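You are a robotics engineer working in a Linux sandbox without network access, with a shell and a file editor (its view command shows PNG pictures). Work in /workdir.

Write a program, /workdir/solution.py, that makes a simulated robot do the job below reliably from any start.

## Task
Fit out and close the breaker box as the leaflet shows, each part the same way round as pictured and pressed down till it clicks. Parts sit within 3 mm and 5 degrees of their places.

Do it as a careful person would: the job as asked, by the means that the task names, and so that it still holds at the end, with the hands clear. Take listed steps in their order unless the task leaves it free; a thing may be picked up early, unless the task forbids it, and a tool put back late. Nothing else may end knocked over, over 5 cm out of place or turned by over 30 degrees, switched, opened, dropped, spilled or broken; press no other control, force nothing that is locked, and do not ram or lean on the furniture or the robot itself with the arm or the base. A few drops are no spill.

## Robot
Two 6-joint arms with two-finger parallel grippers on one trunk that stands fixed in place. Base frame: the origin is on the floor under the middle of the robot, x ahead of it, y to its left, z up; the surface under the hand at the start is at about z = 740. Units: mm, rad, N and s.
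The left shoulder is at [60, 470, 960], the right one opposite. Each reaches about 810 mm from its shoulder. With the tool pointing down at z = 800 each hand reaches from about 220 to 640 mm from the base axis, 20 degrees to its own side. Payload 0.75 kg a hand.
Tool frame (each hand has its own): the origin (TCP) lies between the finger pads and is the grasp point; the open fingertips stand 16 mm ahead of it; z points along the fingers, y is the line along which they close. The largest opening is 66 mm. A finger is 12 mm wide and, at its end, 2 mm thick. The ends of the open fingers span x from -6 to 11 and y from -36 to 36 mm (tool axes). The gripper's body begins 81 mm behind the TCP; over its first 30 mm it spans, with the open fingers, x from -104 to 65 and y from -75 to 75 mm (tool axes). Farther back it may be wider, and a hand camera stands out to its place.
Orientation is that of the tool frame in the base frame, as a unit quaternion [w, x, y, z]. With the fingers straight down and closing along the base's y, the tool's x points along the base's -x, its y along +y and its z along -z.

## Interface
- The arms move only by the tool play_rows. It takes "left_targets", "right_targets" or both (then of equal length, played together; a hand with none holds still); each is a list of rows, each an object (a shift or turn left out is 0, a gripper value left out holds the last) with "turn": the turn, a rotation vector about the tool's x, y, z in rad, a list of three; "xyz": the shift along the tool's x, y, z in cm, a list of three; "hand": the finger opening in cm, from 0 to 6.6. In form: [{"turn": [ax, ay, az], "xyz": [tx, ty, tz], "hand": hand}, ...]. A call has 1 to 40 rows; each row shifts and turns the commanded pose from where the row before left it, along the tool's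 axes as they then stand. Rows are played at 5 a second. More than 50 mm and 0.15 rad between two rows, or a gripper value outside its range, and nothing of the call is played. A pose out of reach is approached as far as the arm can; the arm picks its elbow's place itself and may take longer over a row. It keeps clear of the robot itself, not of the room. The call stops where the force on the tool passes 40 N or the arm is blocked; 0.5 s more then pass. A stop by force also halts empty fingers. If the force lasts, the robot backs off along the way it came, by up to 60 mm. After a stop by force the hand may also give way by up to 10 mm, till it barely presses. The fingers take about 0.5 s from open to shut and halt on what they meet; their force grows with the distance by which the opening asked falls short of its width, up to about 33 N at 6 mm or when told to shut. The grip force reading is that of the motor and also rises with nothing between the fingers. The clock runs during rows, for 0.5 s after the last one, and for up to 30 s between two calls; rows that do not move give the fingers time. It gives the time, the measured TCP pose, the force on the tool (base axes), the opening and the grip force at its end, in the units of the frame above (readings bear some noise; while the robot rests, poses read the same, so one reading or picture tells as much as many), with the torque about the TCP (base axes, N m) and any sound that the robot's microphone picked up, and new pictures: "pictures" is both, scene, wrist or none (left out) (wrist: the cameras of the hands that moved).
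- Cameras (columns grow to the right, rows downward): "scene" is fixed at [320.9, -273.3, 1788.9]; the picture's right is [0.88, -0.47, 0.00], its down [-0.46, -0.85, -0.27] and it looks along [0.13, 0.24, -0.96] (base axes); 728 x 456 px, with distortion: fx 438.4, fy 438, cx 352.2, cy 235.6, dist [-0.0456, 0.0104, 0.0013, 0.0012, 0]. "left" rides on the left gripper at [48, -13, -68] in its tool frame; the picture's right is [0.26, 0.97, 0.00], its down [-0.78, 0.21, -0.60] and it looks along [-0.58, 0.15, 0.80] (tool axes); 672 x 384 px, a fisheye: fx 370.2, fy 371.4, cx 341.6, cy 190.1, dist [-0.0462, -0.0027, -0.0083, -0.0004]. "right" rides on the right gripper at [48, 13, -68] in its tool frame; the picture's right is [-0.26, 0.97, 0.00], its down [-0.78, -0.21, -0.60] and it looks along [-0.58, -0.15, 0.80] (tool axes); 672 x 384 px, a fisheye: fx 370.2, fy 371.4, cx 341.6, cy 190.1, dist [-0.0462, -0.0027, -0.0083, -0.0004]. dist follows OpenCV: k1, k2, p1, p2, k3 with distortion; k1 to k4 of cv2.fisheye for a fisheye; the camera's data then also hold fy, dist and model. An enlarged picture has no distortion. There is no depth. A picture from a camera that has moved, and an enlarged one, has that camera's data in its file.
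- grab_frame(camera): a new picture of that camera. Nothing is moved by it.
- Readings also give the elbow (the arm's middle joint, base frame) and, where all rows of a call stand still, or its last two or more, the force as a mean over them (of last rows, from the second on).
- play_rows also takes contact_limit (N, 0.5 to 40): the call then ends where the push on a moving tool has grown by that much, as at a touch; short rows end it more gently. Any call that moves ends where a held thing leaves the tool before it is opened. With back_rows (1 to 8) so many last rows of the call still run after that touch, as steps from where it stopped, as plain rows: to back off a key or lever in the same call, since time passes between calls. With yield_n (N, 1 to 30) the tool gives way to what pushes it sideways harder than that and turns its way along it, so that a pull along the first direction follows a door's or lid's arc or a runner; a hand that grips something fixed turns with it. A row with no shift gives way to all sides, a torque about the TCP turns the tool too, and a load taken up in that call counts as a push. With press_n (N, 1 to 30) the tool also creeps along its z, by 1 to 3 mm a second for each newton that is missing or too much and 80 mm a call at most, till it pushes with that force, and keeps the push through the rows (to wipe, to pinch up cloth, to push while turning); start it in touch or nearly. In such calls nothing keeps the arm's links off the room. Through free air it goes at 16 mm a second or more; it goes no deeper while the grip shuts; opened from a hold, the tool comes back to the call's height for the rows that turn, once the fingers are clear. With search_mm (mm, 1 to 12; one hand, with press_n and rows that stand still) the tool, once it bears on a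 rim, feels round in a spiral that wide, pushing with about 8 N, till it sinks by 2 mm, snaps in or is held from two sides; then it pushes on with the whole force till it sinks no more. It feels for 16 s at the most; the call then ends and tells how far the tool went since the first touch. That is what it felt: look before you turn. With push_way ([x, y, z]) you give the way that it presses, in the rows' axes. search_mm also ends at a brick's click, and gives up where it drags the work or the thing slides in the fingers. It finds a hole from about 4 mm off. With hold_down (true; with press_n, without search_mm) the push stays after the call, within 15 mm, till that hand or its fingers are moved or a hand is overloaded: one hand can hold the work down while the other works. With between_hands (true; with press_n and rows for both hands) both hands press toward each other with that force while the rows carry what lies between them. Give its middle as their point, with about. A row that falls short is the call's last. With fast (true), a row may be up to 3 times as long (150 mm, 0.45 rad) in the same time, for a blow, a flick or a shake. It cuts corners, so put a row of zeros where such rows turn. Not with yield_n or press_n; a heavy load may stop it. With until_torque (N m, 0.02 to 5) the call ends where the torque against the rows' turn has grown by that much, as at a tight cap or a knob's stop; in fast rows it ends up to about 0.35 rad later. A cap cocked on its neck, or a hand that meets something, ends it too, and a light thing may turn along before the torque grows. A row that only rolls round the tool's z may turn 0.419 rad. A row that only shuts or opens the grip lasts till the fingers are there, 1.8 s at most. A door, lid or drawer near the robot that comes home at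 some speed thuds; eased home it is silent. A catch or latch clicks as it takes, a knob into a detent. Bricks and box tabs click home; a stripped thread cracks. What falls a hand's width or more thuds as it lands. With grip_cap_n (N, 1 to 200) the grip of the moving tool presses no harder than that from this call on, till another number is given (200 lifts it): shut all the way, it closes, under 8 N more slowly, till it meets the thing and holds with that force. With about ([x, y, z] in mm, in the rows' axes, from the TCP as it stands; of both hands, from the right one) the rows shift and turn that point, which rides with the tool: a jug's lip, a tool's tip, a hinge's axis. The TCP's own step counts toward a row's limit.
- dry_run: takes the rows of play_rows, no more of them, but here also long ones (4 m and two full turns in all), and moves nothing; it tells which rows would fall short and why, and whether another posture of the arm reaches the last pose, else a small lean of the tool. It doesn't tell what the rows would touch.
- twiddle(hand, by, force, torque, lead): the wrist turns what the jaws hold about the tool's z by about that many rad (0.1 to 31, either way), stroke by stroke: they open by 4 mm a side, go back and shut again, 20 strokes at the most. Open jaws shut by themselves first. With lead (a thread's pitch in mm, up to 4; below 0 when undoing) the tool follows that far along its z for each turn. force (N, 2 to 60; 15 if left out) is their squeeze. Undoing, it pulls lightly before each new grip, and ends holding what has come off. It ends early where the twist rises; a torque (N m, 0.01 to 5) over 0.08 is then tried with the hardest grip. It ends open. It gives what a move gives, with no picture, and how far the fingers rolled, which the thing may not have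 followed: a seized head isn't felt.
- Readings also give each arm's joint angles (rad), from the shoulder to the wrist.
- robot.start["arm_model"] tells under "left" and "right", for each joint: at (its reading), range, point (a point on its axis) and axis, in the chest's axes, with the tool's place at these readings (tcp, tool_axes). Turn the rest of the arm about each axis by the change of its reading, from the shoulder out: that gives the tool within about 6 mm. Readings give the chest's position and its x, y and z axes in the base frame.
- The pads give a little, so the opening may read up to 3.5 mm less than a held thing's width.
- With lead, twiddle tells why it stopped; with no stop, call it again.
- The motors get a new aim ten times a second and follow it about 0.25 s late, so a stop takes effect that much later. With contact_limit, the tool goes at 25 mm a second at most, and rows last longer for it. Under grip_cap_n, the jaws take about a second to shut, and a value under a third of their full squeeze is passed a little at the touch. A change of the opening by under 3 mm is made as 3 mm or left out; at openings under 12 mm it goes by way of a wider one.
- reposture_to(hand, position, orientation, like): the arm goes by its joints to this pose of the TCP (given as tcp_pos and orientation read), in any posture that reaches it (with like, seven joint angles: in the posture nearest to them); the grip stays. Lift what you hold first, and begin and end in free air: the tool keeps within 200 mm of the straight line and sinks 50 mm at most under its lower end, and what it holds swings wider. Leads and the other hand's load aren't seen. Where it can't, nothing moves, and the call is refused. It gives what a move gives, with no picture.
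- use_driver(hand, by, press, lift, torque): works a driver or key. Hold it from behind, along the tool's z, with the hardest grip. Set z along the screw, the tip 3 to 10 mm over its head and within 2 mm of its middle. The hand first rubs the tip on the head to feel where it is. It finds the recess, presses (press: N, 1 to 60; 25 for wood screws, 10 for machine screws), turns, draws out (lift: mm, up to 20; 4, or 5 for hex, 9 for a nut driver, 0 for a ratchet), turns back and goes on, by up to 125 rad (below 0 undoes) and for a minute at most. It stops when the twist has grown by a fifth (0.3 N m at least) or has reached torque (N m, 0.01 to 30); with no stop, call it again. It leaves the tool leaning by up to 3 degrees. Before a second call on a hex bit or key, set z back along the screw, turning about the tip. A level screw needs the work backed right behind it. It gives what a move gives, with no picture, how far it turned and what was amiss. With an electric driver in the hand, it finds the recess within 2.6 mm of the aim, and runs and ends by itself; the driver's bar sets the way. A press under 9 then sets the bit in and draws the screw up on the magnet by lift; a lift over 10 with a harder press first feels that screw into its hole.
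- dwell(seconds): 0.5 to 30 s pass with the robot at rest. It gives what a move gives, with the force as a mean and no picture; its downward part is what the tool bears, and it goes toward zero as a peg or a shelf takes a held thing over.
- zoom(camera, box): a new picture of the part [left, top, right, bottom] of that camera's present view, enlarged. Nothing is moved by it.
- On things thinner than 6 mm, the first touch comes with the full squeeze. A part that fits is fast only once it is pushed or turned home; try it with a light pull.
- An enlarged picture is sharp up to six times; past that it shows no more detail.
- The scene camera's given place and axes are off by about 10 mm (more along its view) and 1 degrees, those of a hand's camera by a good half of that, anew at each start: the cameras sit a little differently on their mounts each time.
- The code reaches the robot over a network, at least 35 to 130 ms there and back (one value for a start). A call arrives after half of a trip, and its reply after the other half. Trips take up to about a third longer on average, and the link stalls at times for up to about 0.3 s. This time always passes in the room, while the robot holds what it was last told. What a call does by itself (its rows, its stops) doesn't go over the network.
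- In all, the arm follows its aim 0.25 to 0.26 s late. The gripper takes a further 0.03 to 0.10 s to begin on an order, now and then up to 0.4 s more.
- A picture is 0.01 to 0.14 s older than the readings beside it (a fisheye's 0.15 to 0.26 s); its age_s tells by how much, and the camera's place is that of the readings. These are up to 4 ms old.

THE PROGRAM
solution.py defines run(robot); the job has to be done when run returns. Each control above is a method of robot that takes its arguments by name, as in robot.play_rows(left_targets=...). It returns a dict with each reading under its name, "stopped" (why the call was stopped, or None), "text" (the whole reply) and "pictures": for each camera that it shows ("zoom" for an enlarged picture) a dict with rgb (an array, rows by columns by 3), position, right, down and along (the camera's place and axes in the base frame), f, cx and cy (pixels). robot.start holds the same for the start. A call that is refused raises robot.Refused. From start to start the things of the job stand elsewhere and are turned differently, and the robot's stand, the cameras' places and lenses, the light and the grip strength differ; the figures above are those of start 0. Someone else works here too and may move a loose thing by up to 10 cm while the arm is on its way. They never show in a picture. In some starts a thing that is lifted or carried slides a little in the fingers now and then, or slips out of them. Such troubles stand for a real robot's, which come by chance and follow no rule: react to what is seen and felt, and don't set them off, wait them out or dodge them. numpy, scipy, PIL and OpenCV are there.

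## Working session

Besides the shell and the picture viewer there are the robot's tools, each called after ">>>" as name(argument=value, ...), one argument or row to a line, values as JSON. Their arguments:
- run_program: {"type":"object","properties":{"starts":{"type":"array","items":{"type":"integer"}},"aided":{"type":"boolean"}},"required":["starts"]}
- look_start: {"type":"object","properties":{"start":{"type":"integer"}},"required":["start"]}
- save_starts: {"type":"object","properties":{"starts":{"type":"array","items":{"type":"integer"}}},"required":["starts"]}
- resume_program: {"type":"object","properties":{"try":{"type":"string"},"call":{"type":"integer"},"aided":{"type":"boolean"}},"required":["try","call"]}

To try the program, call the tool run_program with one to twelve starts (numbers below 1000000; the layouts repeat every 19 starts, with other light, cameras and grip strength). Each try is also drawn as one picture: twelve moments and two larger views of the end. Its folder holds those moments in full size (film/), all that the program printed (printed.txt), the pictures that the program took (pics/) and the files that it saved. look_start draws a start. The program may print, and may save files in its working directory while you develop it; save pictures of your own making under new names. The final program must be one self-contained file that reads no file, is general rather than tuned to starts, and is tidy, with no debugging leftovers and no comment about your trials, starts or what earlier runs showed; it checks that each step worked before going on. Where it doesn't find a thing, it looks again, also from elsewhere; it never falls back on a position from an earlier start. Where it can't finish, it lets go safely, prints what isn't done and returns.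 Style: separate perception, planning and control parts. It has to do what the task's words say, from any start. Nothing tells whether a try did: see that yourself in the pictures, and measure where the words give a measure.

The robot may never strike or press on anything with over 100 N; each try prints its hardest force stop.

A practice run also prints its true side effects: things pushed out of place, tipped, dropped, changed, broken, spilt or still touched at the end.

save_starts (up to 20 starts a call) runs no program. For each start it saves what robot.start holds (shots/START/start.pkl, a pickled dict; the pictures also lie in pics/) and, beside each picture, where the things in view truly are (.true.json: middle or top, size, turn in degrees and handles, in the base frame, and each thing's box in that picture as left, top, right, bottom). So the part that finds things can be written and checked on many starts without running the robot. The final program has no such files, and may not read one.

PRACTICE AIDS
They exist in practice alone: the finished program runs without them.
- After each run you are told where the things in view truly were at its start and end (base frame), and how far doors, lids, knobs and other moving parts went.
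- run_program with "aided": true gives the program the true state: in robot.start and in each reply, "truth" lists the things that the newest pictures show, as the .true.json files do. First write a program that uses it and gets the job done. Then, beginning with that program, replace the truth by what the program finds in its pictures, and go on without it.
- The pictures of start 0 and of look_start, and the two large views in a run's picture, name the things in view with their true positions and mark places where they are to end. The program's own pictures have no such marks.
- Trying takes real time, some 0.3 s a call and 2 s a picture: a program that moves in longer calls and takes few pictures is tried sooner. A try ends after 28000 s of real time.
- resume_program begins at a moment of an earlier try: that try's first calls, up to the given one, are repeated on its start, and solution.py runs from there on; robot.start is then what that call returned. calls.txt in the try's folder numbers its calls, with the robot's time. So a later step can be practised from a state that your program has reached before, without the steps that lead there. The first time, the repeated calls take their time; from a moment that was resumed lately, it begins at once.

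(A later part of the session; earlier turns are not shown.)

```bash
cd /workdir && cat lg.sh; awk '{n=$1=="!!"?$2:$1} n+0>=935 && n+0<=1118' runs/053_start226/log.txt | cut -c1-150
```

```text
#!/bin/sh
# lg.sh run from to [grep -v pattern]
awk -v a=$2 -v b=$3 '{n=($1=="!!")?$2:$1} n+0>=a && n+0<=b' runs/$1/log.txt | grep -vE "${4:-XXXX}|stops so far" | sed -E 's/ +/ /g; s/\[ /[/g; s/ \]/]/g; s/\.([] ])/\1/g' | cut -c1-150
935 ===== t=1365 real=1542 cpu=82 mem=268 blanking plate
937   base? 0.53 0.49 [ 0.6 -0.5  0. ] <base [-48.  -0.  25.] t3/3 err [ 0.3 -0.1  1.1] dy-0> v937
940 travel left [ 0.3 -0.1  2. ] reach 376.45
943 travel right [-0.6 -1.1 -1.5] reach 482.98
945 glance right 0.34 86 [-0.1  0.  -0. ] base [-49.4   0.4   6.2] [0.2 3.2 0.8]
945   fit [1. 1.] [1. 1.] [1. 1.] [1. 1.] 0.57
945   lying <blankin [-122. -325.    6.] t0/0 err [-0.3  0.2 -0.1] dy-0> v945 right 50.00 2.48
947   lower 2.88 [0.6 0.8 3.2] [-0.4  0.4  3.2]
948   lower 0.00 [0.6 1.  0.6] [0.8 1.2 4.9]
948 at grasp [0.6 1.  0.6] [0.8 1.2 4.9]
949 gripped 50.00 48.70 [0.6 1.  0.6]
950   lifted 30 [-1.2 -0.9 29.2]
952 glance right 0.34 82 [-0. -0.  0.] base [-49.4   0.4   6.2] [0.2 3.2 0.8]
952   held 0.61 0.62 | 0.33 0.32
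952   carrying <blankin [-123. -326.   35.] t1/0 err [ 0.1  0.2 -0.6] dy-0> v952
952   shift in hand [-0.1  0.   0.3 -0.1 -1.   0.2]
952 put True [-44.8 -71.7  71.8] [-0.1  0.   1. ]
955 travel right [-0.4  0.1  0.2] reach 577.33
959 glance right 0.45 965 [-0.7  0.4  0.2] base [-49.    0.4   6.2] [0.1 3.3 0.7]
959   held 0.53 0.52 | 0.33 0.52
959   carrying <blankin [-45. -74.  81.] t3/3 err [-0.7  0.1 -1. ] dy-1> v959
960 lined up [0.6 0.5 1.3]
961   lower 4.99 [-0.   0.7  5.7] [-4.3 -2.8  1.9]
962   lower 2.66 [-1.3  0.4 -0.1] [-17.9 -13.1   1. ]
962   lower 0.33 [-1.3  0.4 -0.1] [-17.9 -13.1   1. ]
963   lower -2.00 [-0.1  1.8 -0. ] [-3.8 -2.7  3.9]
964   slide [ 0.3 -0.5  0.1] [-15.6  -9.9   0.5]
965   press 10.00 [ 0.5 -0.2 -0. ] [10.2  7.9 13.4] 48.70
   !! 966 ['heard: snap'] None
966   press 14.00 [-0.4 -0.5 -1.3] [-0.5  1.3 13.2] 48.70
969 ===== t=1426 real=1603 cpu=85 mem=268 blanking plate
971   base? 0.57 0.52 [ 0.8 -1.   0. ] <base [-47.  -1.  25.] t3/3 err [-0.1  0.3  1.1] dy-0> v971
975 travel right [-0.3  0.3  0.1] reach 487.61
977 glance right 0.35 45 [-0.3 -0.2  0.1] base [-49.    0.4   6.2] [0.1 3.3 0.7]
977   fit [1. 1.] [0.9 1. ] [0.9 1. ] [1. 1.] 0.40
977   lying <blankin [-117. -418.    5.] t74/40 err [-0.8  1.2  2.9]> v977 right 50.00 2.69
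980   lower 4.99 [0.4 0.7 5.4] [-0.2  0.4  3.1]
981   lower 2.49 [0.4 0.3 2.9] [-1.  -0.8  3.8]
982   lower 0.00 [-0.9 -1.5 -0.4] [-7.4 -4.5  4. ]
983 at grasp [ 0.  -0.9 -0.2] [-1.5 -1.   0.6]
984 gripped 50.00 49.00 [ 0.3 -0.5 -0. ]
985   lifted 30 [ 0.5  0.4 29. ]
987 glance right 0.46 42 [ 0.  -0.2  0. ] base [-49.    0.4   6.2] [0.1 3.3 0.7]
987   held 0.40 0.44 | 0.86 2.60
987   carrying <blankin [-116. -418.   35.] t74/45 err [-0.2 -0.2  0.9]> v987
987   shift in hand [-0.8  0.  -0.2 -0.4 -0.1  0.7]
987 put True [-44.2 -89.7  71.8] [-0.1  0.   1. ]
989 travel right [-0.2  1.  -0.8] reach 568.90
991 glance right 0.45 704 [-0.2 -0.   0.1] base [-48.4  -0.7   6.1] [0.2 3.3 0.8]
991   held 0.28 0.15 0.36 | 0.72 5.65 1.20
991   carrying <blankin [-44. -93. 101.] t4/118 err [-0.2  0.3  0.1]> v991
992 lined up [-0.5 -0.7 -0.7]
997 glance right 0.44 665 [ 0.1 -0.1 -0. ] base [-48.3  -0.7   6.1] [0.2 3.4 0.9]
997   held 0.43 0.17 0.43 | 0.92 5.10 1.01
997   carrying <blankin [-42. -93.  85.] t3/119 err [0.2 0.4 0. ]> v997
998 lined up [0.6 0.2 0.9]
999   lower 3.91 [ 1.3 -1.   7.2] [-16.8 -13.2   5. ]
1000   lower 0.96 [ 2.  -0.7  6.8] [-12.  -10.7   6.8]
1001   wiggle 0 [ 2.  -0.3  7.7] [-8.3 -5.7  8.9] 49.00
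1002   wiggle 1.50 [ 1.3 -1.7  7.3] [19.5 13.5  1. ] 49.00
1003   wiggle 2.50 [ 1.  -3.2  6.7] [16.8 12.4  2.3] 49.00
1004   wiggle 3.50 [ 2.3 -2.3  6.6] [16.4 10.7  2.7] 49.00
1005   wiggle 1.50 [ 1.6 -3.7  6.5] [19.  12.2  4.9] 49.00
1006   wiggle 3 [ 1.  -4.5  6.4] [15.6  9.1  6.2] 49.00
1009   base? 0.55 0.51 [1.4 0.2 0. ] <base [-46.  -0.  25.] t3/3 err [ 0.2 -0.5  1. ] dy0> v1009
1011 glance right 0.46 651 [ 0.4 -0.2  0.5] base [-47.1  -0.4   6. ] [0.2 3.5 1.3]
1011   held 0.38 0.21 0.42 | 0.44 2.87 2.25
1011   carrying <blankin [-41. -95.  88.] t3/116 err [-0.2  1.  -0.2]> v1011
1011 SETBACK the blanking plate does not go home 
1015 glance right 0.47 691 [ 0.   0.1 -0.6] base [-47.1  -0.5   6. ] [0.2 3.6 1.3]
1015   held 0.36 0.13 0.37 | 0.46 5.40 1.36
1015   carrying <blankin [-41. -94. 100.] t3/116 err [-0.3  1.  -0.5]> v1015
1017 travel right [-0.4  0.3 -0.1] reach 446.89
1019 glance right 0.32 133 [0.4 0.2 0.2] base [-47.1  -0.5   6. ] [0.2 3.5 1.4]
1019   held 0.22 0.28 | 0.21 2.01
1019   carrying <blankin [ -94. -187.   18.] t1/116 err [ 1.8 -0.1  0.3]> v1019
1019 lined up [0.3 0.5 0.4]
1020   lower 9.64 [-0.6 -0.7  8.1] [-2.8 -3.6  2.4]
1021   lower 6.86 [-0.8 -1.   5.8] [-3.  -3.2  3.9]
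1022   lower 4.07 [-0.7 -1.2  4.9] [-4.3 -4.4  7.4]
1023   lower 1.29 [-0.  -0.8  5.3] [-7.7 -7.9 13.1]
1024   lower -1.50 [ 0.5 -0.7  4.7] [-9.2 -9.8 14.3]
1030 travel right [1.6 0.3 2.1] reach 372.75
1038   board? 0.51 0.51 [ 0.1 -0.1 -0. ] 0.02
1039   base? 0.53 0.49 [0.2 0.1 0. ] <base [-46.  -0.  25.] t3> v1039
1040   fit [1.] [1.] [1.] [1.] 0.55
1040 survey v1040 <blankin [ -92. -188.   10.] t89/90 err [ 0.2 -0.3  0.9]>
1042   base? 0.53 0.49 [0.2 0.1 0. ] <base [-46.  -0.  25.] t3> v1042
1045 travel right [-2.1 -1.  -2.7] reach 433.19
1047 glance right 0.47 141 [-0.1 -0.3 -0.5] base [-46.9  -0.6   6. ] [0.2 3.5 1.2]
1047   fit [1. 1.] [1. 1.] [1. 1.] [1. 1.] 0.62
1047   lying <blankin [ -92. -188.   10.] t91/90 err [ 0.  -0.1  1. ]> v1047 right 50.00 2.93
1050   lower 2.82 [-0.1 -0.4  1.6] [-2.2 -4.8  4.5]
1051   lower 0.00 [-0.4  1.3  1. ] [-1.4 -0.6  2.1]
1052 at grasp [-0.3  0.2  0.5] [-1.9 -3.4  0.9]
1053 gripped 50.00 49.00 [-0.5  0.1  0.3]
1054   lifted 30 [-0.2  0.4 28.8]
1056 glance right 0.44 161 [0.1 0.8 0.3] base [-47.1  -0.4   6. ] [0.2 3.5 1.4]
1056   held 0.61 0.61 0.35 | 0.24 0.69 9.97
1056   carrying <blankin [ -92. -187.   39.] t91/90 err [-0.1  0.   1. ]> v1056
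1056   shift in hand [-0.1 -0.1 -0.1  0.1 -1.1  0. ]
1056 put True [-40.8 -90.7  71.4] [ 0.1 -0.   1. ]
1059 travel right [ 0.7  0.3 -0.2] reach 532.90
1061 glance right 0.41 436 [ 0.6 -0.6  0.4] base [-47.2  -0.4   5.9] [0.3 3.5 1.5]
1061   held 0.47 0.42 | 0.29 2.14
1061   carrying <blankin [-39. -95. 102.] t4/4 err [-0.1 -0.9  0.6] dy1> v1061
1061 lined up [ 1.2 -0.2  0.3]
1065 glance right 0.40 370 [-0.5 -0.  -0.4] base [-46.7  -0.2   6. ] [0.3 3.4 1.4]
1065   held 0.31 0.46 | 0.43 1.76
1065   carrying <blankin [-42. -90.  82.] t5/3 err [-0.6 -0.1  0.5] dy2> v1065
1068 lined up [-0.5  0.6 -0.4]
1069   lower 3.06 [ 1.7 -1.3  4. ] [-0.7 -2.1  0.5]
1070   lower 0.53 [ 1.3 -1.4  1.8] [-9.  -5.8  4.4]
1071   lower -2.00 [ 1.7 -0.8  2.8] [-13.8 -10.    7.5]
1072   wiggle 0 [ 2.5 -1.1  2.8] [-13.6  -9.4   9.5] 49.00
1073   press 10.00 [ 1.7 -1.3  1.5] [-8.8 -6.9 13. ] 49.00
1074   press 14.00 [ 2.2 -1.2  1.7] [ 0.2 -1.8 17.7] 49.00
1075   press 18.00 [ 2.2 -1.4  1.4] [-0.6 -1.7 20.8] 49.00
1076   press 22.00 [ 2.1 -1.5  1.1] [-3.4 -1.3 22.5] 49.00
1077   press 26.00 [ 2.4 -2.   0.1] [ 2.5  2.  25.4] 49.00
1081   base? 0.55 0.52 [-0.3 -0.2 -0. ] <base [-46.  -0.  25.] t3/3 err [0.2 0.5 0.8] dy-0> v1081
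1083 glance right 0.42 505 [ 0.4 -0.4  0.1] base [-46.7  -0.4   5.9] [0.3 3.4 1.1]
1083   held 0.28 0.43 | 0.49 2.10
1083   carrying <blankin [-33. -88.  88.] t3/0 err [-0.2  1.5  0.7] dy1> v1083
1083 SETBACK the blanking plate does not go home 
1087 glance right 0.44 489 [-0.3  0.6  0.6] base [-46.7  -0.5   5.9] [0.3 3.4 1.1]
1087   held 0.44 0.47 | 0.04 0.69
1087   carrying <blankin [-30. -87. 102.] t3/0 err [0.1 1.7 0. ] dy1> v1087
1090 travel right [-0.4  1.7 -0.7] reach 421.31
1092 glance right 0.49 155 [ 0.5 -0.2 -0.2] base [-46.5  -0.5   5.9] [0.3 3.4 1. ]
1092   held 0.50 0.62 | 0.25 2.03
1092   carrying <blankin [ -95. -186.   20.] t90/92 err [ 0.5  0.1 -1. ]> v1092
1092 lined up [-0.   1.6 -0.7]
1093   lower 8.69 [-1.1  0.1  7.4] [-3.3 -5.   4. ]
1094   lower 6.15 [-0.1  0.   6.5] [ 0.4 -0.8  0.2]
1095   lower 3.60 [0.7 0.4 5. ] [-1.7 -1.3  4.1]
1096   lower 1.05 [ 0.1 -0.7  1.3] [-2.  -2.9  4.2]
1097   lower -1.50 [-0.  -1.2 -1.2] [-4.5 -4.8  6.7]
1103 travel right [-0.   0.3  1.7] reach 372.70
1111   board? 0.51 0.51 [ 0.1 -0.2 -0. ] 0.02
1112   base? 0.54 0.51 [-0.4  0.   0. ] <base [-46.  -1.  25.] t3> v1112
1113   fit [1.] [1.] [1.] [1.] 0.54
1113 survey v1113 <blankin [ -94. -189.   10.] t89/90 err [-0.4 -0.6  0.8]>
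1115   base? 0.54 0.51 [-0.4  0.   0. ] <base [-46.  -1.  25.] t3> v1115
1118 travel right [-0.   0.6  0.7] reach 432.97
```

>>> run_program(
  starts=[232,233,234,235,236,237,238,239,240,241],
)

```text
start 232: the program ran to its end; ended at 1292 s after 832 calls; force stops 0; side effects: none; picture: runs/054_start232/film.png
truly, at the start (base frame, mm): neutral bar middle [380.0, -135.0, 763.0], turned -90.0 degrees; earth bar middle [380.0, -230.0, 763.0], turned -90.0 degrees; cable entry middle [318.0, -115.0, 757.0], turned -90.0 degrees; cable entry middle [318.0, -180.0, 757.0], turned -90.0 degrees; red-lever main switch middle [589.0, 411.0, 766.0], turned -14.0 degrees; blue-lever safety switch middle [580.0, 299.0, 766.0], turned 47.0 degrees; orange-lever breaker middle [375.0, 350.0, 783.0], turned -90.0 degrees; black-lever breaker middle [375.0, 450.0, 783.0], turned -90.0 degrees; black-lever breaker middle [375.0, 300.0, 783.0], turned -90.0 degrees; green-lever breaker middle [375.0, 400.0, 783.0], turned -90.0 degrees; green-lever breaker middle [375.0, 250.0, 783.0], turned -90.0 degrees; comb busbar middle [328.0, 70.0, 763.0], turned -90.0 degrees; front cover middle [567.0, -268.0, 776.0], turned -95.0 degrees; blanking plate middle [318.0, -255.0, 754.0], turned -90.0 degrees; blanking plate middle [289.0, -330.0, 754.0], turned -15.0 degrees; breaker box board middle [440.0, 70.0, 748.0], turned -90.0 degrees
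truly, at the end (base frame, mm): neutral bar middle [552.0, 118.0, 766.0], turned -90.0 degrees; earth bar middle [552.0, 22.0, 766.0], turned 91.0 degrees; cable entry middle [418.0, 130.0, 763.0], turned -90.0 degrees; cable entry middle [418.0, 10.0, 763.0], turned 90.0 degrees; red-lever main switch middle [495.0, 151.0, 790.0], turned -90.0 degrees; blue-lever safety switch middle [494.0, 115.0, 790.0], turned -90.0 degrees; orange-lever breaker middle [494.0, 88.0, 790.0], turned -90.0 degrees; black-lever breaker middle [494.0, 52.0, 790.0], turned -90.0 degrees; black-lever breaker middle [494.0, 70.0, 790.0], turned -90.0 degrees; green-lever breaker middle [494.0, 16.0, 790.0], turned -90.0 degrees; green-lever breaker middle [494.0, 34.0, 790.0], turned -90.0 degrees; comb busbar middle [459.0, 61.0, 799.0], turned -90.0 degrees; front cover middle [494.0, 70.0, 802.0], turned -90.0 degrees; blanking plate middle [494.0, -20.0, 820.0], turned 90.0 degrees; blanking plate middle [494.0, -2.0, 820.0], turned -90.0 degrees; blue work t-shirt middle [473.0, 663.0, 788.0], its own corners (two of the hem, then the upper outer ends) [[464.0, 757.0, 747.0], [492.0, 653.0, 746.0], [343.0, 743.0, 756.0], [532.0, 732.0, 745.0]], the middle of its top edge [440.0, 552.0, 748.0], 12% lying open
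truly, parts that move: brown carton left bottom flap turns from 90 (shut) to 0 (open) degrees: 0 at the start, 0 to 0 on the way, 0 at the end
The breaker box is fitted out and closed.

start 233: the program ran to its end; ended at 1638 s after 987 calls; force stops 1, the hardest at 40 N; side effects: none; picture: runs/054_start233/film.png
truly, at the start (base frame, mm): neutral bar middle [480.0, -185.0, 763.0], turned -90.0 degrees; earth bar middle [491.0, -258.0, 754.0], turned -167.0 degrees; cable entry middle [418.0, -165.0, 757.0], turned -90.0 degrees; cable entry middle [368.0, -146.0, 752.0], turned 56.0 degrees; red-lever main switch middle [615.0, 365.0, 783.0], turned -90.0 degrees; blue-lever safety switch middle [712.0, 250.0, 764.0], turned 5.0 degrees; orange-lever breaker middle [475.0, 300.0, 783.0], turned -90.0 degrees; black-lever breaker middle [475.0, 400.0, 783.0], turned -90.0 degrees; black-lever breaker middle [475.0, 250.0, 783.0], turned -90.0 degrees; green-lever breaker middle [475.0, 350.0, 783.0], turned -90.0 degrees; green-lever breaker middle [475.0, 200.0, 783.0], turned -90.0 degrees; comb busbar middle [428.0, 20.0, 763.0], turned -90.0 degrees; front cover middle [610.0, -260.0, 778.0], turned -90.0 degrees; blanking plate middle [418.0, -305.0, 754.0], turned -90.0 degrees; blanking plate middle [369.0, -374.0, 751.0], turned 58.0 degrees; breaker box board middle [540.0, 20.0, 748.0], turned -90.0 degrees
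truly, at the end (base frame, mm): neutral bar middle [654.0, 68.0, 766.0], turned -90.0 degrees; earth bar middle [654.0, -28.0, 766.0], turned 91.0 degrees; cable entry middle [520.0, 80.0, 763.0], turned -90.0 degrees; cable entry middle [520.0, -40.0, 763.0], turned -90.0 degrees; red-lever main switch middle [596.0, 101.0, 789.0], turned -90.0 degrees; blue-lever safety switch middle [596.0, 65.0, 790.0], turned -90.0 degrees; orange-lever breaker middle [596.0, 38.0, 790.0], turned -90.0 degrees; black-lever breaker middle [596.0, 2.0, 790.0], turned -91.0 degrees; black-lever breaker middle [596.0, 20.0, 790.0], turned -90.0 degrees; green-lever breaker middle [596.0, -34.0, 790.0], turned -91.0 degrees; green-lever breaker middle [596.0, -16.0, 790.0], turned -91.0 degrees; comb busbar middle [561.0, 11.0, 799.0], turned -90.0 degrees; front cover middle [596.0, 20.0, 802.0], turned -90.0 degrees; blanking plate middle [596.0, -52.0, 820.0], turned 90.0 degrees; blanking plate middle [596.0, -70.0, 820.0], turned -90.0 degrees; brown carton left bottom flap middle [433.0, -875.0, 748.0], turned to 0.0 degrees (shut 90.0, open 0.0)
truly, parts that move: brown carton left bottom flap turns from 90 (shut) to 0 (open) degrees: 0 at the start, 0 to 0 on the way, 0 at the end
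The breaker box is fitted out and closed.

start 234: the program ran to its end; ended at 1069 s after 745 calls; force stops 0; side effects: none; picture: runs/054_start234/film.png
truly, at the start (base frame, mm): neutral bar middle [380.0, -135.0, 763.0], turned -90.0 degrees; earth bar middle [380.0, -230.0, 763.0], turned -90.0 degrees; cable entry middle [318.0, -115.0, 757.0], turned -90.0 degrees; cable entry middle [318.0, -180.0, 757.0], turned -90.0 degrees; red-lever main switch middle [515.0, 415.0, 783.0], turned -90.0 degrees; blue-lever safety switch middle [578.0, 324.0, 766.0], turned -8.0 degrees; orange-lever breaker middle [375.0, 350.0, 783.0], turned -90.0 degrees; black-lever breaker middle [375.0, 450.0, 783.0], turned -90.0 degrees; black-lever breaker middle [375.0, 300.0, 783.0], turned -90.0 degrees; green-lever breaker middle [375.0, 400.0, 783.0], turned -90.0 degrees; green-lever breaker middle [375.0, 250.0, 783.0], turned -90.0 degrees; comb busbar middle [328.0, 70.0, 763.0], turned -90.0 degrees; front cover middle [510.0, -210.0, 778.0], turned -90.0 degrees; blanking plate middle [318.0, -255.0, 754.0], turned -90.0 degrees; blanking plate middle [306.0, -337.0, 754.0], turned -123.0 degrees; breaker box board middle [440.0, 70.0, 748.0], turned -90.0 degrees
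truly, at the end (base frame, mm): neutral bar middle [553.0, 118.0, 766.0], turned -90.0 degrees; earth bar middle [552.0, 22.0, 766.0], turned 90.0 degrees; cable entry middle [418.0, 131.0, 763.0], turned -90.0 degrees; cable entry middle [418.0, 11.0, 763.0], turned -91.0 degrees; red-lever main switch middle [495.0, 151.0, 790.0], turned -90.0 degrees; blue-lever safety switch middle [495.0, 115.0, 790.0], turned -90.0 degrees; orange-lever breaker middle [495.0, 88.0, 790.0], turned -91.0 degrees; black-lever breaker middle [494.0, 52.0, 790.0], turned -91.0 degrees; black-lever breaker middle [494.0, 70.0, 790.0], turned -91.0 degrees; green-lever breaker middle [494.0, 16.0, 790.0], turned -90.0 degrees; green-lever breaker middle [494.0, 34.0, 789.0], turned -90.0 degrees; comb busbar middle [459.0, 62.0, 799.0], turned -91.0 degrees; front cover middle [494.0, 70.0, 802.0], turned -90.0 degrees; blanking plate middle [494.0, -2.0, 820.0], turned 89.0 degrees; blanking plate middle [494.0, -20.0, 820.0], turned 90.0 degrees; brown carton left bottom flap middle [333.0, -825.0, 748.0], turned to 0.0 degrees (shut 90.0, open 0.0)
truly, parts that move: brown carton left bottom flap turns from 90 (shut) to 0 (open) degrees: 0 at the start, 0 to 0 on the way, 0 at the end
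The breaker box is fitted out and closed.

start 235: the program ran to its end; ended at 1073 s after 755 calls; force stops 0; side effects: none; picture: runs/054_start235/film.png
truly, at the start (base frame, mm): neutral bar middle [380.0, -285.0, 763.0], turned -90.0 degrees; earth bar middle [380.0, -380.0, 763.0], turned -90.0 degrees; cable entry middle [318.0, -265.0, 757.0], turned -90.0 degrees; cable entry middle [318.0, -330.0, 757.0], turned -90.0 degrees; red-lever main switch middle [542.0, 244.0, 786.0], turned -32.0 degrees; blue-lever safety switch middle [583.0, 130.0, 766.0], turned 35.0 degrees; orange-lever breaker middle [375.0, 200.0, 783.0], turned -90.0 degrees; black-lever breaker middle [375.0, 300.0, 783.0], turned -90.0 degrees; black-lever breaker middle [375.0, 150.0, 783.0], turned -90.0 degrees; green-lever breaker middle [375.0, 250.0, 783.0], turned -90.0 degrees; green-lever breaker middle [375.0, 100.0, 783.0], turned -90.0 degrees; comb busbar middle [329.0, -80.0, 763.0], turned -90.0 degrees; front cover middle [510.0, -360.0, 778.0], turned -90.0 degrees; blanking plate middle [318.0, -405.0, 754.0], turned -90.0 degrees; blanking plate middle [342.0, -496.0, 752.0], turned -61.0 degrees; breaker box board middle [440.0, -80.0, 748.0], turned -90.0 degrees
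truly, at the end (base frame, mm): neutral bar middle [552.0, -33.0, 766.0], turned -90.0 degrees; earth bar middle [552.0, -129.0, 766.0], turned 90.0 degrees; cable entry middle [418.0, -20.0, 763.0], turned 90.0 degrees; cable entry middle [418.0, -140.0, 763.0], turned -90.0 degrees; red-lever main switch middle [495.0, 0.0, 790.0], turned -90.0 degrees; blue-lever safety switch middle [494.0, -36.0, 790.0], turned -90.0 degrees; orange-lever breaker middle [494.0, -63.0, 790.0], turned -90.0 degrees; black-lever breaker middle [494.0, -99.0, 790.0], turned -90.0 degrees; black-lever breaker middle [494.0, -81.0, 790.0], turned -90.0 degrees; green-lever breaker middle [494.0, -135.0, 790.0], turned -90.0 degrees; green-lever breaker middle [494.0, -117.0, 790.0], turned -90.0 degrees; comb busbar middle [459.0, -89.0, 799.0], turned -90.0 degrees; front cover middle [494.0, -81.0, 802.0], turned -90.0 degrees; blanking plate middle [494.0, -153.0, 820.0], turned 90.0 degrees; blanking plate middle [494.0, -171.0, 820.0], turned 90.0 degrees; red tape gun middle [454.0, -781.0, 769.0], turned 10.0 degrees
The breaker box is fitted out and closed.

start 236: the program ran to its end; ended at 1716 s after 1132 calls; force stops 0; side effects: none; picture: runs/054_start236/film.png
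truly, at the start (base frame, mm): neutral bar middle [480.0, -135.0, 763.0], turned -90.0 degrees; earth bar middle [480.0, -230.0, 763.0], turned -90.0 degrees; cable entry middle [393.0, -86.0, 755.0], turned 0.0 degrees; cable entry middle [364.0, -27.0, 750.0], turned -66.0 degrees; red-lever main switch middle [686.0, 355.0, 766.0], turned -38.0 degrees; blue-lever safety switch middle [709.0, 270.0, 764.0], turned 0.0 degrees; orange-lever breaker middle [475.0, 350.0, 783.0], turned -90.0 degrees; black-lever breaker middle [475.0, 450.0, 783.0], turned -90.0 degrees; black-lever breaker middle [475.0, 300.0, 783.0], turned -90.0 degrees; green-lever breaker middle [475.0, 400.0, 783.0], turned -90.0 degrees; green-lever breaker middle [475.0, 250.0, 783.0], turned -90.0 degrees; comb busbar middle [428.0, 70.0, 763.0], turned -90.0 degrees; front cover middle [610.0, -210.0, 778.0], turned -90.0 degrees; blanking plate middle [418.0, -255.0, 754.0], turned -90.0 degrees; blanking plate middle [400.0, -361.0, 749.0], turned 91.0 degrees; breaker box board middle [540.0, 70.0, 748.0], turned -90.0 degrees
truly, at the end (base frame, mm): neutral bar middle [654.0, 117.0, 766.0], turned -90.0 degrees; earth bar middle [654.0, 21.0, 766.0], turned -90.0 degrees; cable entry middle [520.0, 129.0, 763.0], turned 90.0 degrees; cable entry middle [520.0, 9.0, 763.0], turned 90.0 degrees; red-lever main switch middle [596.0, 150.0, 790.0], turned -90.0 degrees; blue-lever safety switch middle [596.0, 114.0, 790.0], turned -90.0 degrees; orange-lever breaker middle [596.0, 87.0, 790.0], turned -90.0 degrees; black-lever breaker middle [596.0, 69.0, 790.0], turned -90.0 degrees; black-lever breaker middle [596.0, 51.0, 790.0], turned -90.0 degrees; green-lever breaker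 middle [596.0, 15.0, 790.0], turned -90.0 degrees; green-lever breaker middle [596.0, 33.0, 790.0], turned -91.0 degrees; comb busbar middle [561.0, 60.0, 799.0], turned -90.0 degrees; front cover middle [596.0, 69.0, 802.0], turned -90.0 degrees; blanking plate middle [596.0, -3.0, 820.0], turned 89.0 degrees; blanking plate middle [596.0, -21.0, 820.0], turned -91.0 degrees; brown carton left bottom flap middle [433.0, -825.0, 748.0], turned to 0.0 degrees (shut 90.0, open 0.0)
truly, parts that move: brown carton left bottom flap turns from 90 (shut) to 0 (open) degrees: 0 at the start, 0 to 0 on the way, 0 at the end
The breaker box is fitted out and closed.

start 237: the program ran to its end; ended at 2154 s after 1343 calls; force stops 1, the hardest at 40 N; side effects: none; picture: runs/054_start237/film.png
truly, at the start (base frame, mm): neutral bar middle [466.0, -137.0, 754.0], turned -16.0 degrees; earth bar middle [480.0, -280.0, 763.0], turned -90.0 degrees; cable entry middle [367.0, -78.0, 747.0], turned 84.0 degrees; cable entry middle [410.0, -253.0, 755.0], turned 151.0 degrees; red-lever main switch middle [688.0, 369.0, 766.0], turned -9.0 degrees; blue-lever safety switch middle [683.0, 236.0, 766.0], turned -12.0 degrees; orange-lever breaker middle [475.0, 300.0, 783.0], turned -90.0 degrees; black-lever breaker middle [475.0, 400.0, 783.0], turned -90.0 degrees; black-lever breaker middle [475.0, 250.0, 783.0], turned -90.0 degrees; green-lever breaker middle [475.0, 350.0, 783.0], turned -90.0 degrees; green-lever breaker middle [475.0, 200.0, 783.0], turned -90.0 degrees; comb busbar middle [428.0, 20.0, 763.0], turned -90.0 degrees; front cover middle [668.0, -272.0, 778.0], turned -95.0 degrees; blanking plate middle [418.0,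 -305.0, 754.0], turned -90.0 degrees; blanking plate middle [407.0, -401.0, 751.0], turned -147.0 degrees; breaker box board middle [540.0, 20.0, 748.0], turned -90.0 degrees
truly, at the end (base frame, mm): neutral bar middle [654.0, 67.0, 766.0], turned -90.0 degrees; earth bar middle [654.0, -29.0, 766.0], turned -90.0 degrees; cable entry middle [520.0, -41.0, 763.0], turned -89.0 degrees; cable entry middle [520.0, 79.0, 763.0], turned 90.0 degrees; red-lever main switch middle [596.0, 100.0, 790.0], turned -90.0 degrees; blue-lever safety switch middle [596.0, 65.0, 789.0], turned -90.0 degrees; orange-lever breaker middle [596.0, 37.0, 790.0], turned -90.0 degrees; black-lever breaker middle [596.0, 1.0, 790.0], turned -90.0 degrees; black-lever breaker middle [596.0, 20.0, 790.0], turned -90.0 degrees; green-lever breaker middle [596.0, -35.0, 790.0], turned -91.0 degrees; green-lever breaker middle [596.0, -17.0, 789.0], turned -90.0 degrees; comb busbar middle [561.0, 10.0, 799.0], turned -90.0 degrees; front cover middle [596.0, 19.0, 802.0], turned -90.0 degrees; blanking plate middle [596.0, -53.0, 820.0], turned 90.0 degrees; blanking plate middle [596.0, -71.0, 820.0], turned 90.0 degrees; brown carton left bottom flap middle [433.0, -875.0, 748.0], turned to 0.0 degrees (shut 90.0, open 0.0)
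truly, parts that move: brown carton left bottom flap turns from 90 (shut) to 0 (open) degrees: 0 at the start, 0 to 0 on the way, 0 at the end
Setback: the left arm was stopped: stopped in row 6 (left hand): the held thing left the tool; the commanded pose is now the measured one
The breaker box is fitted out and closed.

start 238: the program ran to its end; ended at 1733 s after 1135 calls; force stops 1, the hardest at 40 N; side effects: none; picture: runs/054_start238/film.png
truly, at the start (base frame, mm): neutral bar middle [430.0, -185.0, 763.0], turned -90.0 degrees; earth bar middle [430.0, -280.0, 763.0], turned -90.0 degrees; cable entry middle [368.0, -165.0, 757.0], turned -90.0 degrees; cable entry middle [368.0, -230.0, 757.0], turned -90.0 degrees; red-lever main switch middle [627.0, 381.0, 766.0], turned 55.0 degrees; blue-lever safety switch middle [571.0, 207.0, 786.0], turned 21.0 degrees; orange-lever breaker middle [425.0, 300.0, 783.0], turned -90.0 degrees; black-lever breaker middle [425.0, 400.0, 783.0], turned -90.0 degrees; black-lever breaker middle [425.0, 250.0, 783.0], turned -90.0 degrees; green-lever breaker middle [425.0, 350.0, 783.0], turned -90.0 degrees; green-lever breaker middle [425.0, 200.0, 783.0], turned -90.0 degrees; comb busbar middle [379.0, 20.0, 763.0], turned -90.0 degrees; front cover middle [560.0, -260.0, 778.0], turned -90.0 degrees; blanking plate middle [368.0, -305.0, 754.0], turned -90.0 degrees; blanking plate middle [348.0, -384.0, 754.0], turned -105.0 degrees; breaker box board middle [490.0, 20.0, 748.0], turned -90.0 degrees
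truly, at the end (base frame, mm): neutral bar middle [604.0, 67.0, 766.0], turned -90.0 degrees; earth bar middle [604.0, -29.0, 766.0], turned -90.0 degrees; cable entry middle [470.0, 79.0, 763.0], turned -90.0 degrees; cable entry middle [470.0, -41.0, 763.0], turned 90.0 degrees; red-lever main switch middle [546.0, 100.0, 790.0], turned -90.0 degrees; blue-lever safety switch middle [546.0, 64.0, 790.0], turned -90.0 degrees; orange-lever breaker middle [546.0, 37.0, 790.0], turned -90.0 degrees; black-lever breaker middle [546.0, 1.0, 790.0], turned -90.0 degrees; black-lever breaker middle [546.0, 19.0, 790.0], turned -90.0 degrees; green-lever breaker middle [546.0, -17.0, 790.0], turned -90.0 degrees; green-lever breaker middle [546.0, -35.0, 790.0], turned -90.0 degrees; comb busbar middle [511.0, 10.0, 799.0], turned -90.0 degrees; front cover middle [546.0, 19.0, 802.0], turned -90.0 degrees; blanking plate middle [546.0, -53.0, 820.0], turned 90.0 degrees; blanking plate middle [546.0, -71.0, 820.0], turned 91.0 degrees; blue work t-shirt middle [523.0, 613.0, 788.0], its own corners (two of the hem, then the upper outer ends) [[514.0, 707.0, 747.0], [542.0, 603.0, 746.0], [393.0, 693.0, 756.0], [582.0, 682.0, 745.0]], the middle of its top edge [490.0, 502.0, 748.0], 12% lying open
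truly, parts that move: brown carton left bottom flap turns from 90 (shut) to 0 (open) degrees: 0 at the start, 0 to 0 on the way, 0 at the end; brown carton front bottom flap turns from 90 (shut) to 0 (open) degrees: 0 at the start, 0 to 0 on the way, 0 at the end
Setback: the blanking plate is not where it was
The breaker box is fitted out and closed.

start 239: the program ran to its end; ended at 2159 s after 1401 calls; force stops 2, the hardest at 40 N; side effects: none; picture: runs/054_start239/film.png
truly, at the start (base frame, mm): neutral bar middle [480.0, -185.0, 763.0], turned -90.0 degrees; earth bar middle [472.0, -238.0, 754.0], turned -177.0 degrees; cable entry middle [401.0, -36.0, 755.0], turned -86.0 degrees; cable entry middle [409.0, -153.0, 755.0], turned 166.0 degrees; red-lever main switch middle [615.0, 365.0, 783.0], turned -90.0 degrees; blue-lever safety switch middle [701.0, 363.0, 766.0], turned -6.0 degrees; orange-lever breaker middle [475.0, 300.0, 783.0], turned -90.0 degrees; black-lever breaker middle [475.0, 400.0, 783.0], turned -90.0 degrees; black-lever breaker middle [475.0, 250.0, 783.0], turned -90.0 degrees; green-lever breaker middle [475.0, 350.0, 783.0], turned -90.0 degrees; green-lever breaker middle [475.0, 200.0, 783.0], turned -90.0 degrees; comb busbar middle [428.0, 20.0, 763.0], turned -90.0 degrees; front cover middle [610.0, -260.0, 778.0], turned -90.0 degrees; blanking plate middle [418.0, -305.0, 754.0], turned -90.0 degrees; blanking plate middle [440.0, -372.0, 754.0], turned -9.0 degrees; breaker box board middle [540.0, 20.0, 748.0], turned -90.0 degrees
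truly, at the end (base frame, mm): neutral bar middle [654.0, 67.0, 766.0], turned -90.0 degrees; earth bar middle [654.0, -29.0, 766.0], turned 90.0 degrees; cable entry middle [519.0, -41.0, 763.0], turned -89.0 degrees; cable entry middle [519.0, 79.0, 763.0], turned 90.0 degrees; red-lever main switch middle [596.0, 100.0, 790.0], turned -89.0 degrees; blue-lever safety switch middle [596.0, 64.0, 789.0], turned -90.0 degrees; orange-lever breaker middle [596.0, 37.0, 789.0], turned -90.0 degrees; black-lever breaker middle [596.0, 19.0, 790.0], turned -90.0 degrees; black-lever breaker middle [596.0, 1.0, 790.0], turned -90.0 degrees; green-lever breaker middle [596.0, -35.0, 790.0], turned -91.0 degrees; green-lever breaker middle [596.0, -17.0, 790.0], turned -91.0 degrees; comb busbar middle [560.0, 10.0, 799.0], turned -90.0 degrees; front cover middle [596.0, 19.0, 802.0], turned -90.0 degrees; blanking plate middle [596.0, -71.0, 820.0], turned 90.0 degrees; blanking plate middle [596.0, -53.0, 820.0], turned -90.0 degrees; brown carton left bottom flap middle [433.0, -875.0, 748.0], turned to 0.0 degrees (shut 90.0, open 0.0)
truly, parts that move: brown carton left bottom flap turns from 90 (shut) to 0 (open) degrees: 0 at the start, 0 to 0 on the way, 0 at the end
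Setback: the fingers were held up
Setback: the green breaker does not click
Setback: the green breaker is fast in its seat
The breaker box is fitted out and closed.

start 240: the program ran to its end; ended at 2013 s after 1343 calls; force stops 0; side effects: none; picture: runs/054_start240/film.png
truly, at the start (base frame, mm): neutral bar middle [480.0, -235.0, 763.0], turned -90.0 degrees; earth bar middle [480.0, -330.0, 763.0], turned -90.0 degrees; cable entry middle [475.0, -77.0, 755.0], turned -164.0 degrees; cable entry middle [366.0, -152.0, 747.0], turned 88.0 degrees; red-lever main switch middle [698.0, 287.0, 766.0], turned 0.0 degrees; blue-lever safety switch middle [701.0, 197.0, 766.0], turned 0.0 degrees; orange-lever breaker middle [475.0, 250.0, 783.0], turned -90.0 degrees; black-lever breaker middle [475.0, 350.0, 783.0], turned -90.0 degrees; black-lever breaker middle [475.0, 200.0, 783.0], turned -90.0 degrees; green-lever breaker middle [475.0, 300.0, 783.0], turned -90.0 degrees; green-lever breaker middle [475.0, 150.0, 783.0], turned -90.0 degrees; comb busbar middle [428.0, -30.0, 763.0], turned -90.0 degrees; front cover middle [610.0, -310.0, 778.0], turned -90.0 degrees; blanking plate middle [418.0, -355.0, 754.0], turned -90.0 degrees; blanking plate middle [395.0, -453.0, 751.0], turned -6.0 degrees; breaker box board middle [540.0, -30.0, 748.0], turned -90.0 degrees
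truly, at the end (base frame, mm): neutral bar middle [655.0, 19.0, 766.0], turned -90.0 degrees; earth bar middle [655.0, -77.0, 766.0], turned -90.0 degrees; cable entry middle [520.0, -89.0, 763.0], turned -89.0 degrees; cable entry middle [520.0, 31.0, 763.0], turned -90.0 degrees; red-lever main switch middle [597.0, 52.0, 789.0], turned -89.0 degrees; blue-lever safety switch middle [597.0, 16.0, 790.0], turned -90.0 degrees; orange-lever breaker middle [597.0, -11.0, 790.0], turned -90.0 degrees; black-lever breaker middle [597.0, -47.0, 790.0], turned -91.0 degrees; black-lever breaker middle [597.0, -29.0, 790.0], turned -90.0 degrees; green-lever breaker middle [597.0, -65.0, 790.0], turned -91.0 degrees; green-lever breaker middle [597.0, -83.0, 790.0], turned -90.0 degrees; comb busbar middle [561.0, -38.0, 799.0], turned -90.0 degrees; front cover middle [597.0, -29.0, 802.0], turned -90.0 degrees; blanking plate middle [597.0, -101.0, 820.0], turned 90.0 degrees; blanking plate middle [597.0, -119.0, 820.0], turned -90.0 degrees; brown carton left bottom flap middle [433.0, -925.0, 748.0], turned to 0.0 degrees (shut 90.0, open 0.0)
truly, parts that move: brown carton left bottom flap turns from 90 (shut) to 0 (open) degrees: 0 at the start, 0 to 0 on the way, 0 at the end
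Setback: the main switch had to be pushed free
Setback: the left arm was stopped: stopped in row 1 (left hand): the held thing left the tool; the commanded pose is now the measured one
The breaker box is fitted out and closed.

start 241: the program ran to its end; ended at 1506 s after 981 calls; force stops 1, the hardest at 40 N; side effects: none; picture: runs/054_start241/film.png
truly, at the start (base frame, mm): neutral bar middle [430.0, -135.0, 763.0], turned -90.0 degrees; earth bar middle [427.0, -201.0, 754.0], turned -173.0 degrees; cable entry middle [368.0, -115.0, 757.0], turned -90.0 degrees; cable entry middle [310.0, -255.0, 747.0], turned 110.0 degrees; red-lever main switch middle [663.0, 376.0, 764.0], turned 0.0 degrees; blue-lever safety switch middle [676.0, 190.0, 762.0], turned 6.0 degrees; orange-lever breaker middle [425.0, 350.0, 783.0], turned -90.0 degrees; black-lever breaker middle [425.0, 450.0, 783.0], turned -90.0 degrees; black-lever breaker middle [425.0, 300.0, 783.0], turned -90.0 degrees; green-lever breaker middle [425.0, 400.0, 783.0], turned -90.0 degrees; green-lever breaker middle [425.0, 250.0, 783.0], turned -90.0 degrees; comb busbar middle [322.0, -129.0, 747.0], turned -89.0 degrees; front cover middle [560.0, -210.0, 778.0], turned -90.0 degrees; blanking plate middle [368.0, -255.0, 754.0], turned -90.0 degrees; blanking plate middle [368.0, -305.0, 754.0], turned -90.0 degrees; breaker box board middle [490.0, 70.0, 748.0], turned -90.0 degrees
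truly, at the end (base frame, mm): neutral bar middle [604.0, 117.0, 766.0], turned -90.0 degrees; earth bar middle [604.0, 21.0, 766.0], turned 91.0 degrees; cable entry middle [470.0, 129.0, 763.0], turned -90.0 degrees; cable entry middle [470.0, 9.0, 763.0], turned 89.0 degrees; red-lever main switch middle [546.0, 150.0, 790.0], turned -90.0 degrees; blue-lever safety switch middle [546.0, 114.0, 790.0], turned -90.0 degrees; orange-lever breaker middle [546.0, 87.0, 790.0], turned -90.0 degrees; black-lever breaker middle [546.0, 51.0, 790.0], turned -90.0 degrees; black-lever breaker middle [546.0, 69.0, 790.0], turned -90.0 degrees; green-lever breaker middle [546.0, 15.0, 790.0], turned -90.0 degrees; green-lever breaker middle [546.0, 33.0, 789.0], turned -90.0 degrees; comb busbar middle [511.0, 60.0, 799.0], turned -90.0 degrees; front cover middle [546.0, 69.0, 802.0], turned -90.0 degrees; blanking plate middle [546.0, -3.0, 820.0], turned 90.0 degrees; blanking plate middle [546.0, -21.0, 820.0], turned 90.0 degrees; brown carton left bottom flap middle [383.0, -825.0, 748.0], turned to 0.0 degrees (shut 90.0, open 0.0)
truly, parts that move: brown carton left bottom flap turns from 90 (shut) to 0 (open) degrees: 0 at the start, 0 to 0 on the way, 0 at the end
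Setback: the earth bar is not where it was
The breaker box is fitted out and closed.
```

View /workdir/runs/054_start239/film.png

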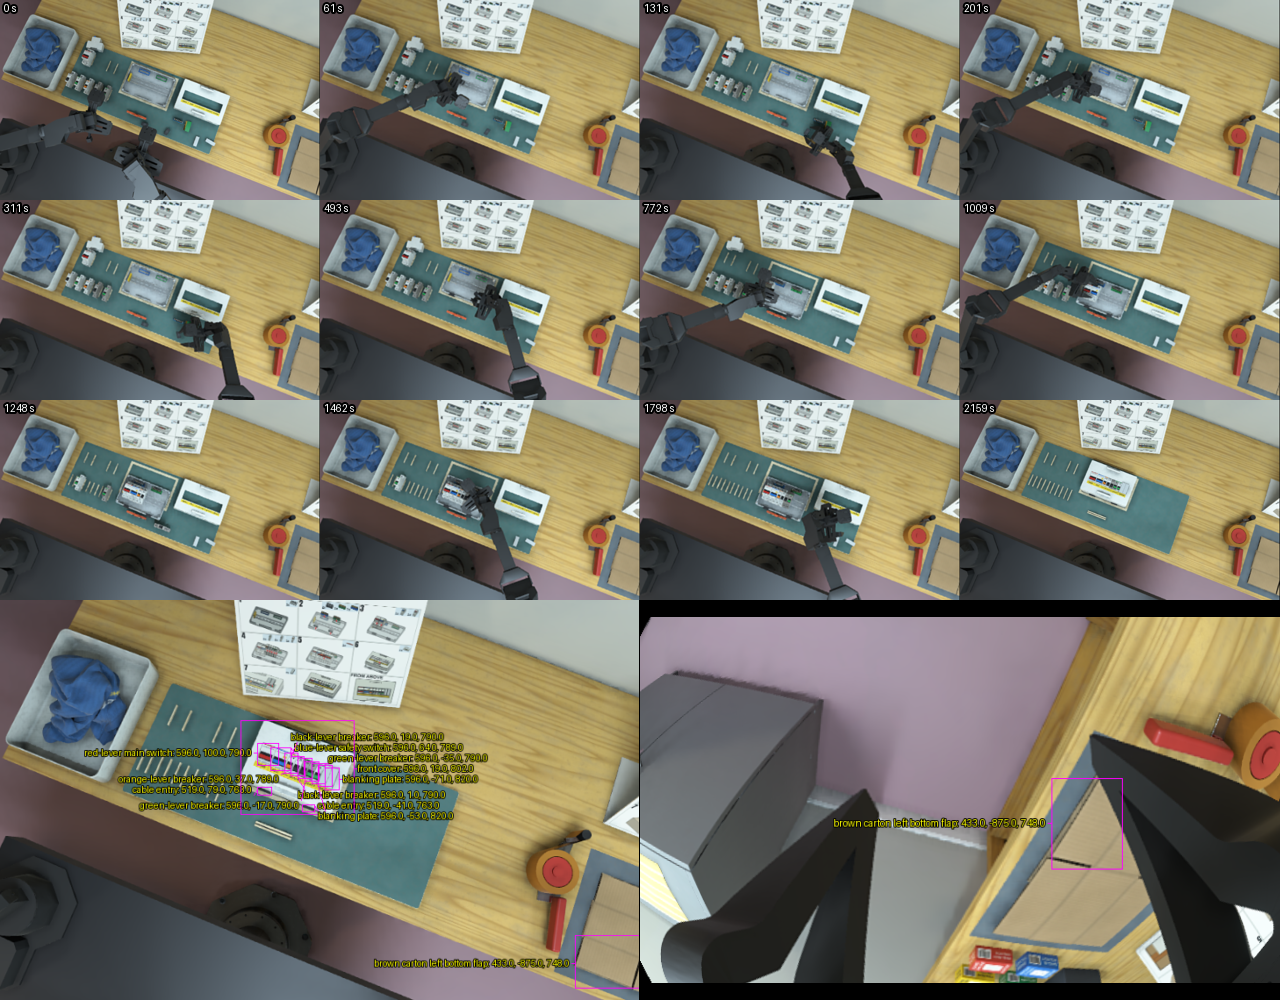

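```bash
cd /workdir; ls runs/054_start239 | head; head -5 runs/054_start239/calls.txt | cut -c1-250; grep -n -i -E "snap|pop|stopped" runs/054_start239/calls.txt | head -40 | cut -c1-200; echo; grep -E "!!|=====|SETBACK" runs/053_start229/log.txt | cut -c1-200
```

```text
calls.txt
film
film.png
pics
printed.txt
solution.py
1 8.6 s play_rows
2 11.7 s play_rows
3 12.5 s reposture_to
4 21.1 s play_rows
5 24.7 s play_rows

64 ===== t=102 real=137 cpu=23 mem=260 cable entry
   !! 126 ['heard: snap'] None
129 ===== t=193 real=238 cpu=28 mem=260 cable entry
   !! 298 ['heard: snap'] None
301 ===== t=431 real=522 cpu=40 mem=260 neutral bar
   !! 386 ['heard: snap'] None
389 ===== t=585 real=686 cpu=45 mem=260 earth bar
   !! 453 ['heard: snap'] None
456 ===== t=681 real=781 cpu=49 mem=260 main switch
   !! 493 ['heard: snap'] None
496 ===== t=739 real=847 cpu=52 mem=260 safety switch
   !! 600 ['heard: snap'] None
603 ===== t=879 real=1003 cpu=59 mem=260 orange breaker
   !! 642 ['heard: snap'] None
   !! 643 ['heard: pop'] None
   !! 701 ['heard: snap'] None
   !! 702 ['heard: pop, pop'] None
   !! 703 ['heard: snap'] None
768 SETBACK the orange breaker does not click 
799 SETBACK the orange breaker is fast in its seat 
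   !! 832 ['stopped in row 2 (left hand): the force on the tool passed its limit at 40 N (the readings are from after the stop); the commanded pose is now the measured one'] stopped in row 2 (left han
   !! 871 ['heard: snap'] None
   !! 872 ['heard: pop'] None
   !! 873 ['heard: snap'] None
873 ===== t=1158 real=1348 cpu=68 mem=260 black breaker
   !! 985 ['heard: snap'] None
988 ===== t=1287 real=1599 cpu=77 mem=260 black breaker
   !! 1082 ['heard: snap'] None
1085 ===== t=1423 real=1747 cpu=83 mem=260 green breaker
   !! 1151 ['heard: snap'] None
1154 ===== t=1554 real=1889 cpu=88 mem=260 green breaker
   !! 1221 ['heard: snap'] None
1224 ===== t=1674 real=2014 cpu=93 mem=260 busbar
   !! 1255 ['heard: snap'] None
   !! 1256 ['heard: pop'] None
   !! 1257 ['heard: snap'] None
1258 ===== t=1729 real=2066 cpu=96 mem=260 cover
   !! 1315 ['heard: snap'] None
1317 ===== t=1823 real=2149 cpu=100 mem=260 blanking plate
   !! 1353 ['heard: snap'] None
1356 ===== t=1884 real=2204 cpu=102 mem=260 blanking plate
   !! 1389 ['heard: snap'] None
1392 ===== t=1933 real=2254 cpu=105 mem=260 nest
   !! 1409 ['stopped in row 20 (left hand): the force on the tool passed its limit at 40 N (the readings are from after the stop); the commanded pose is now the measured one'] stopped in row 20 (left 
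```

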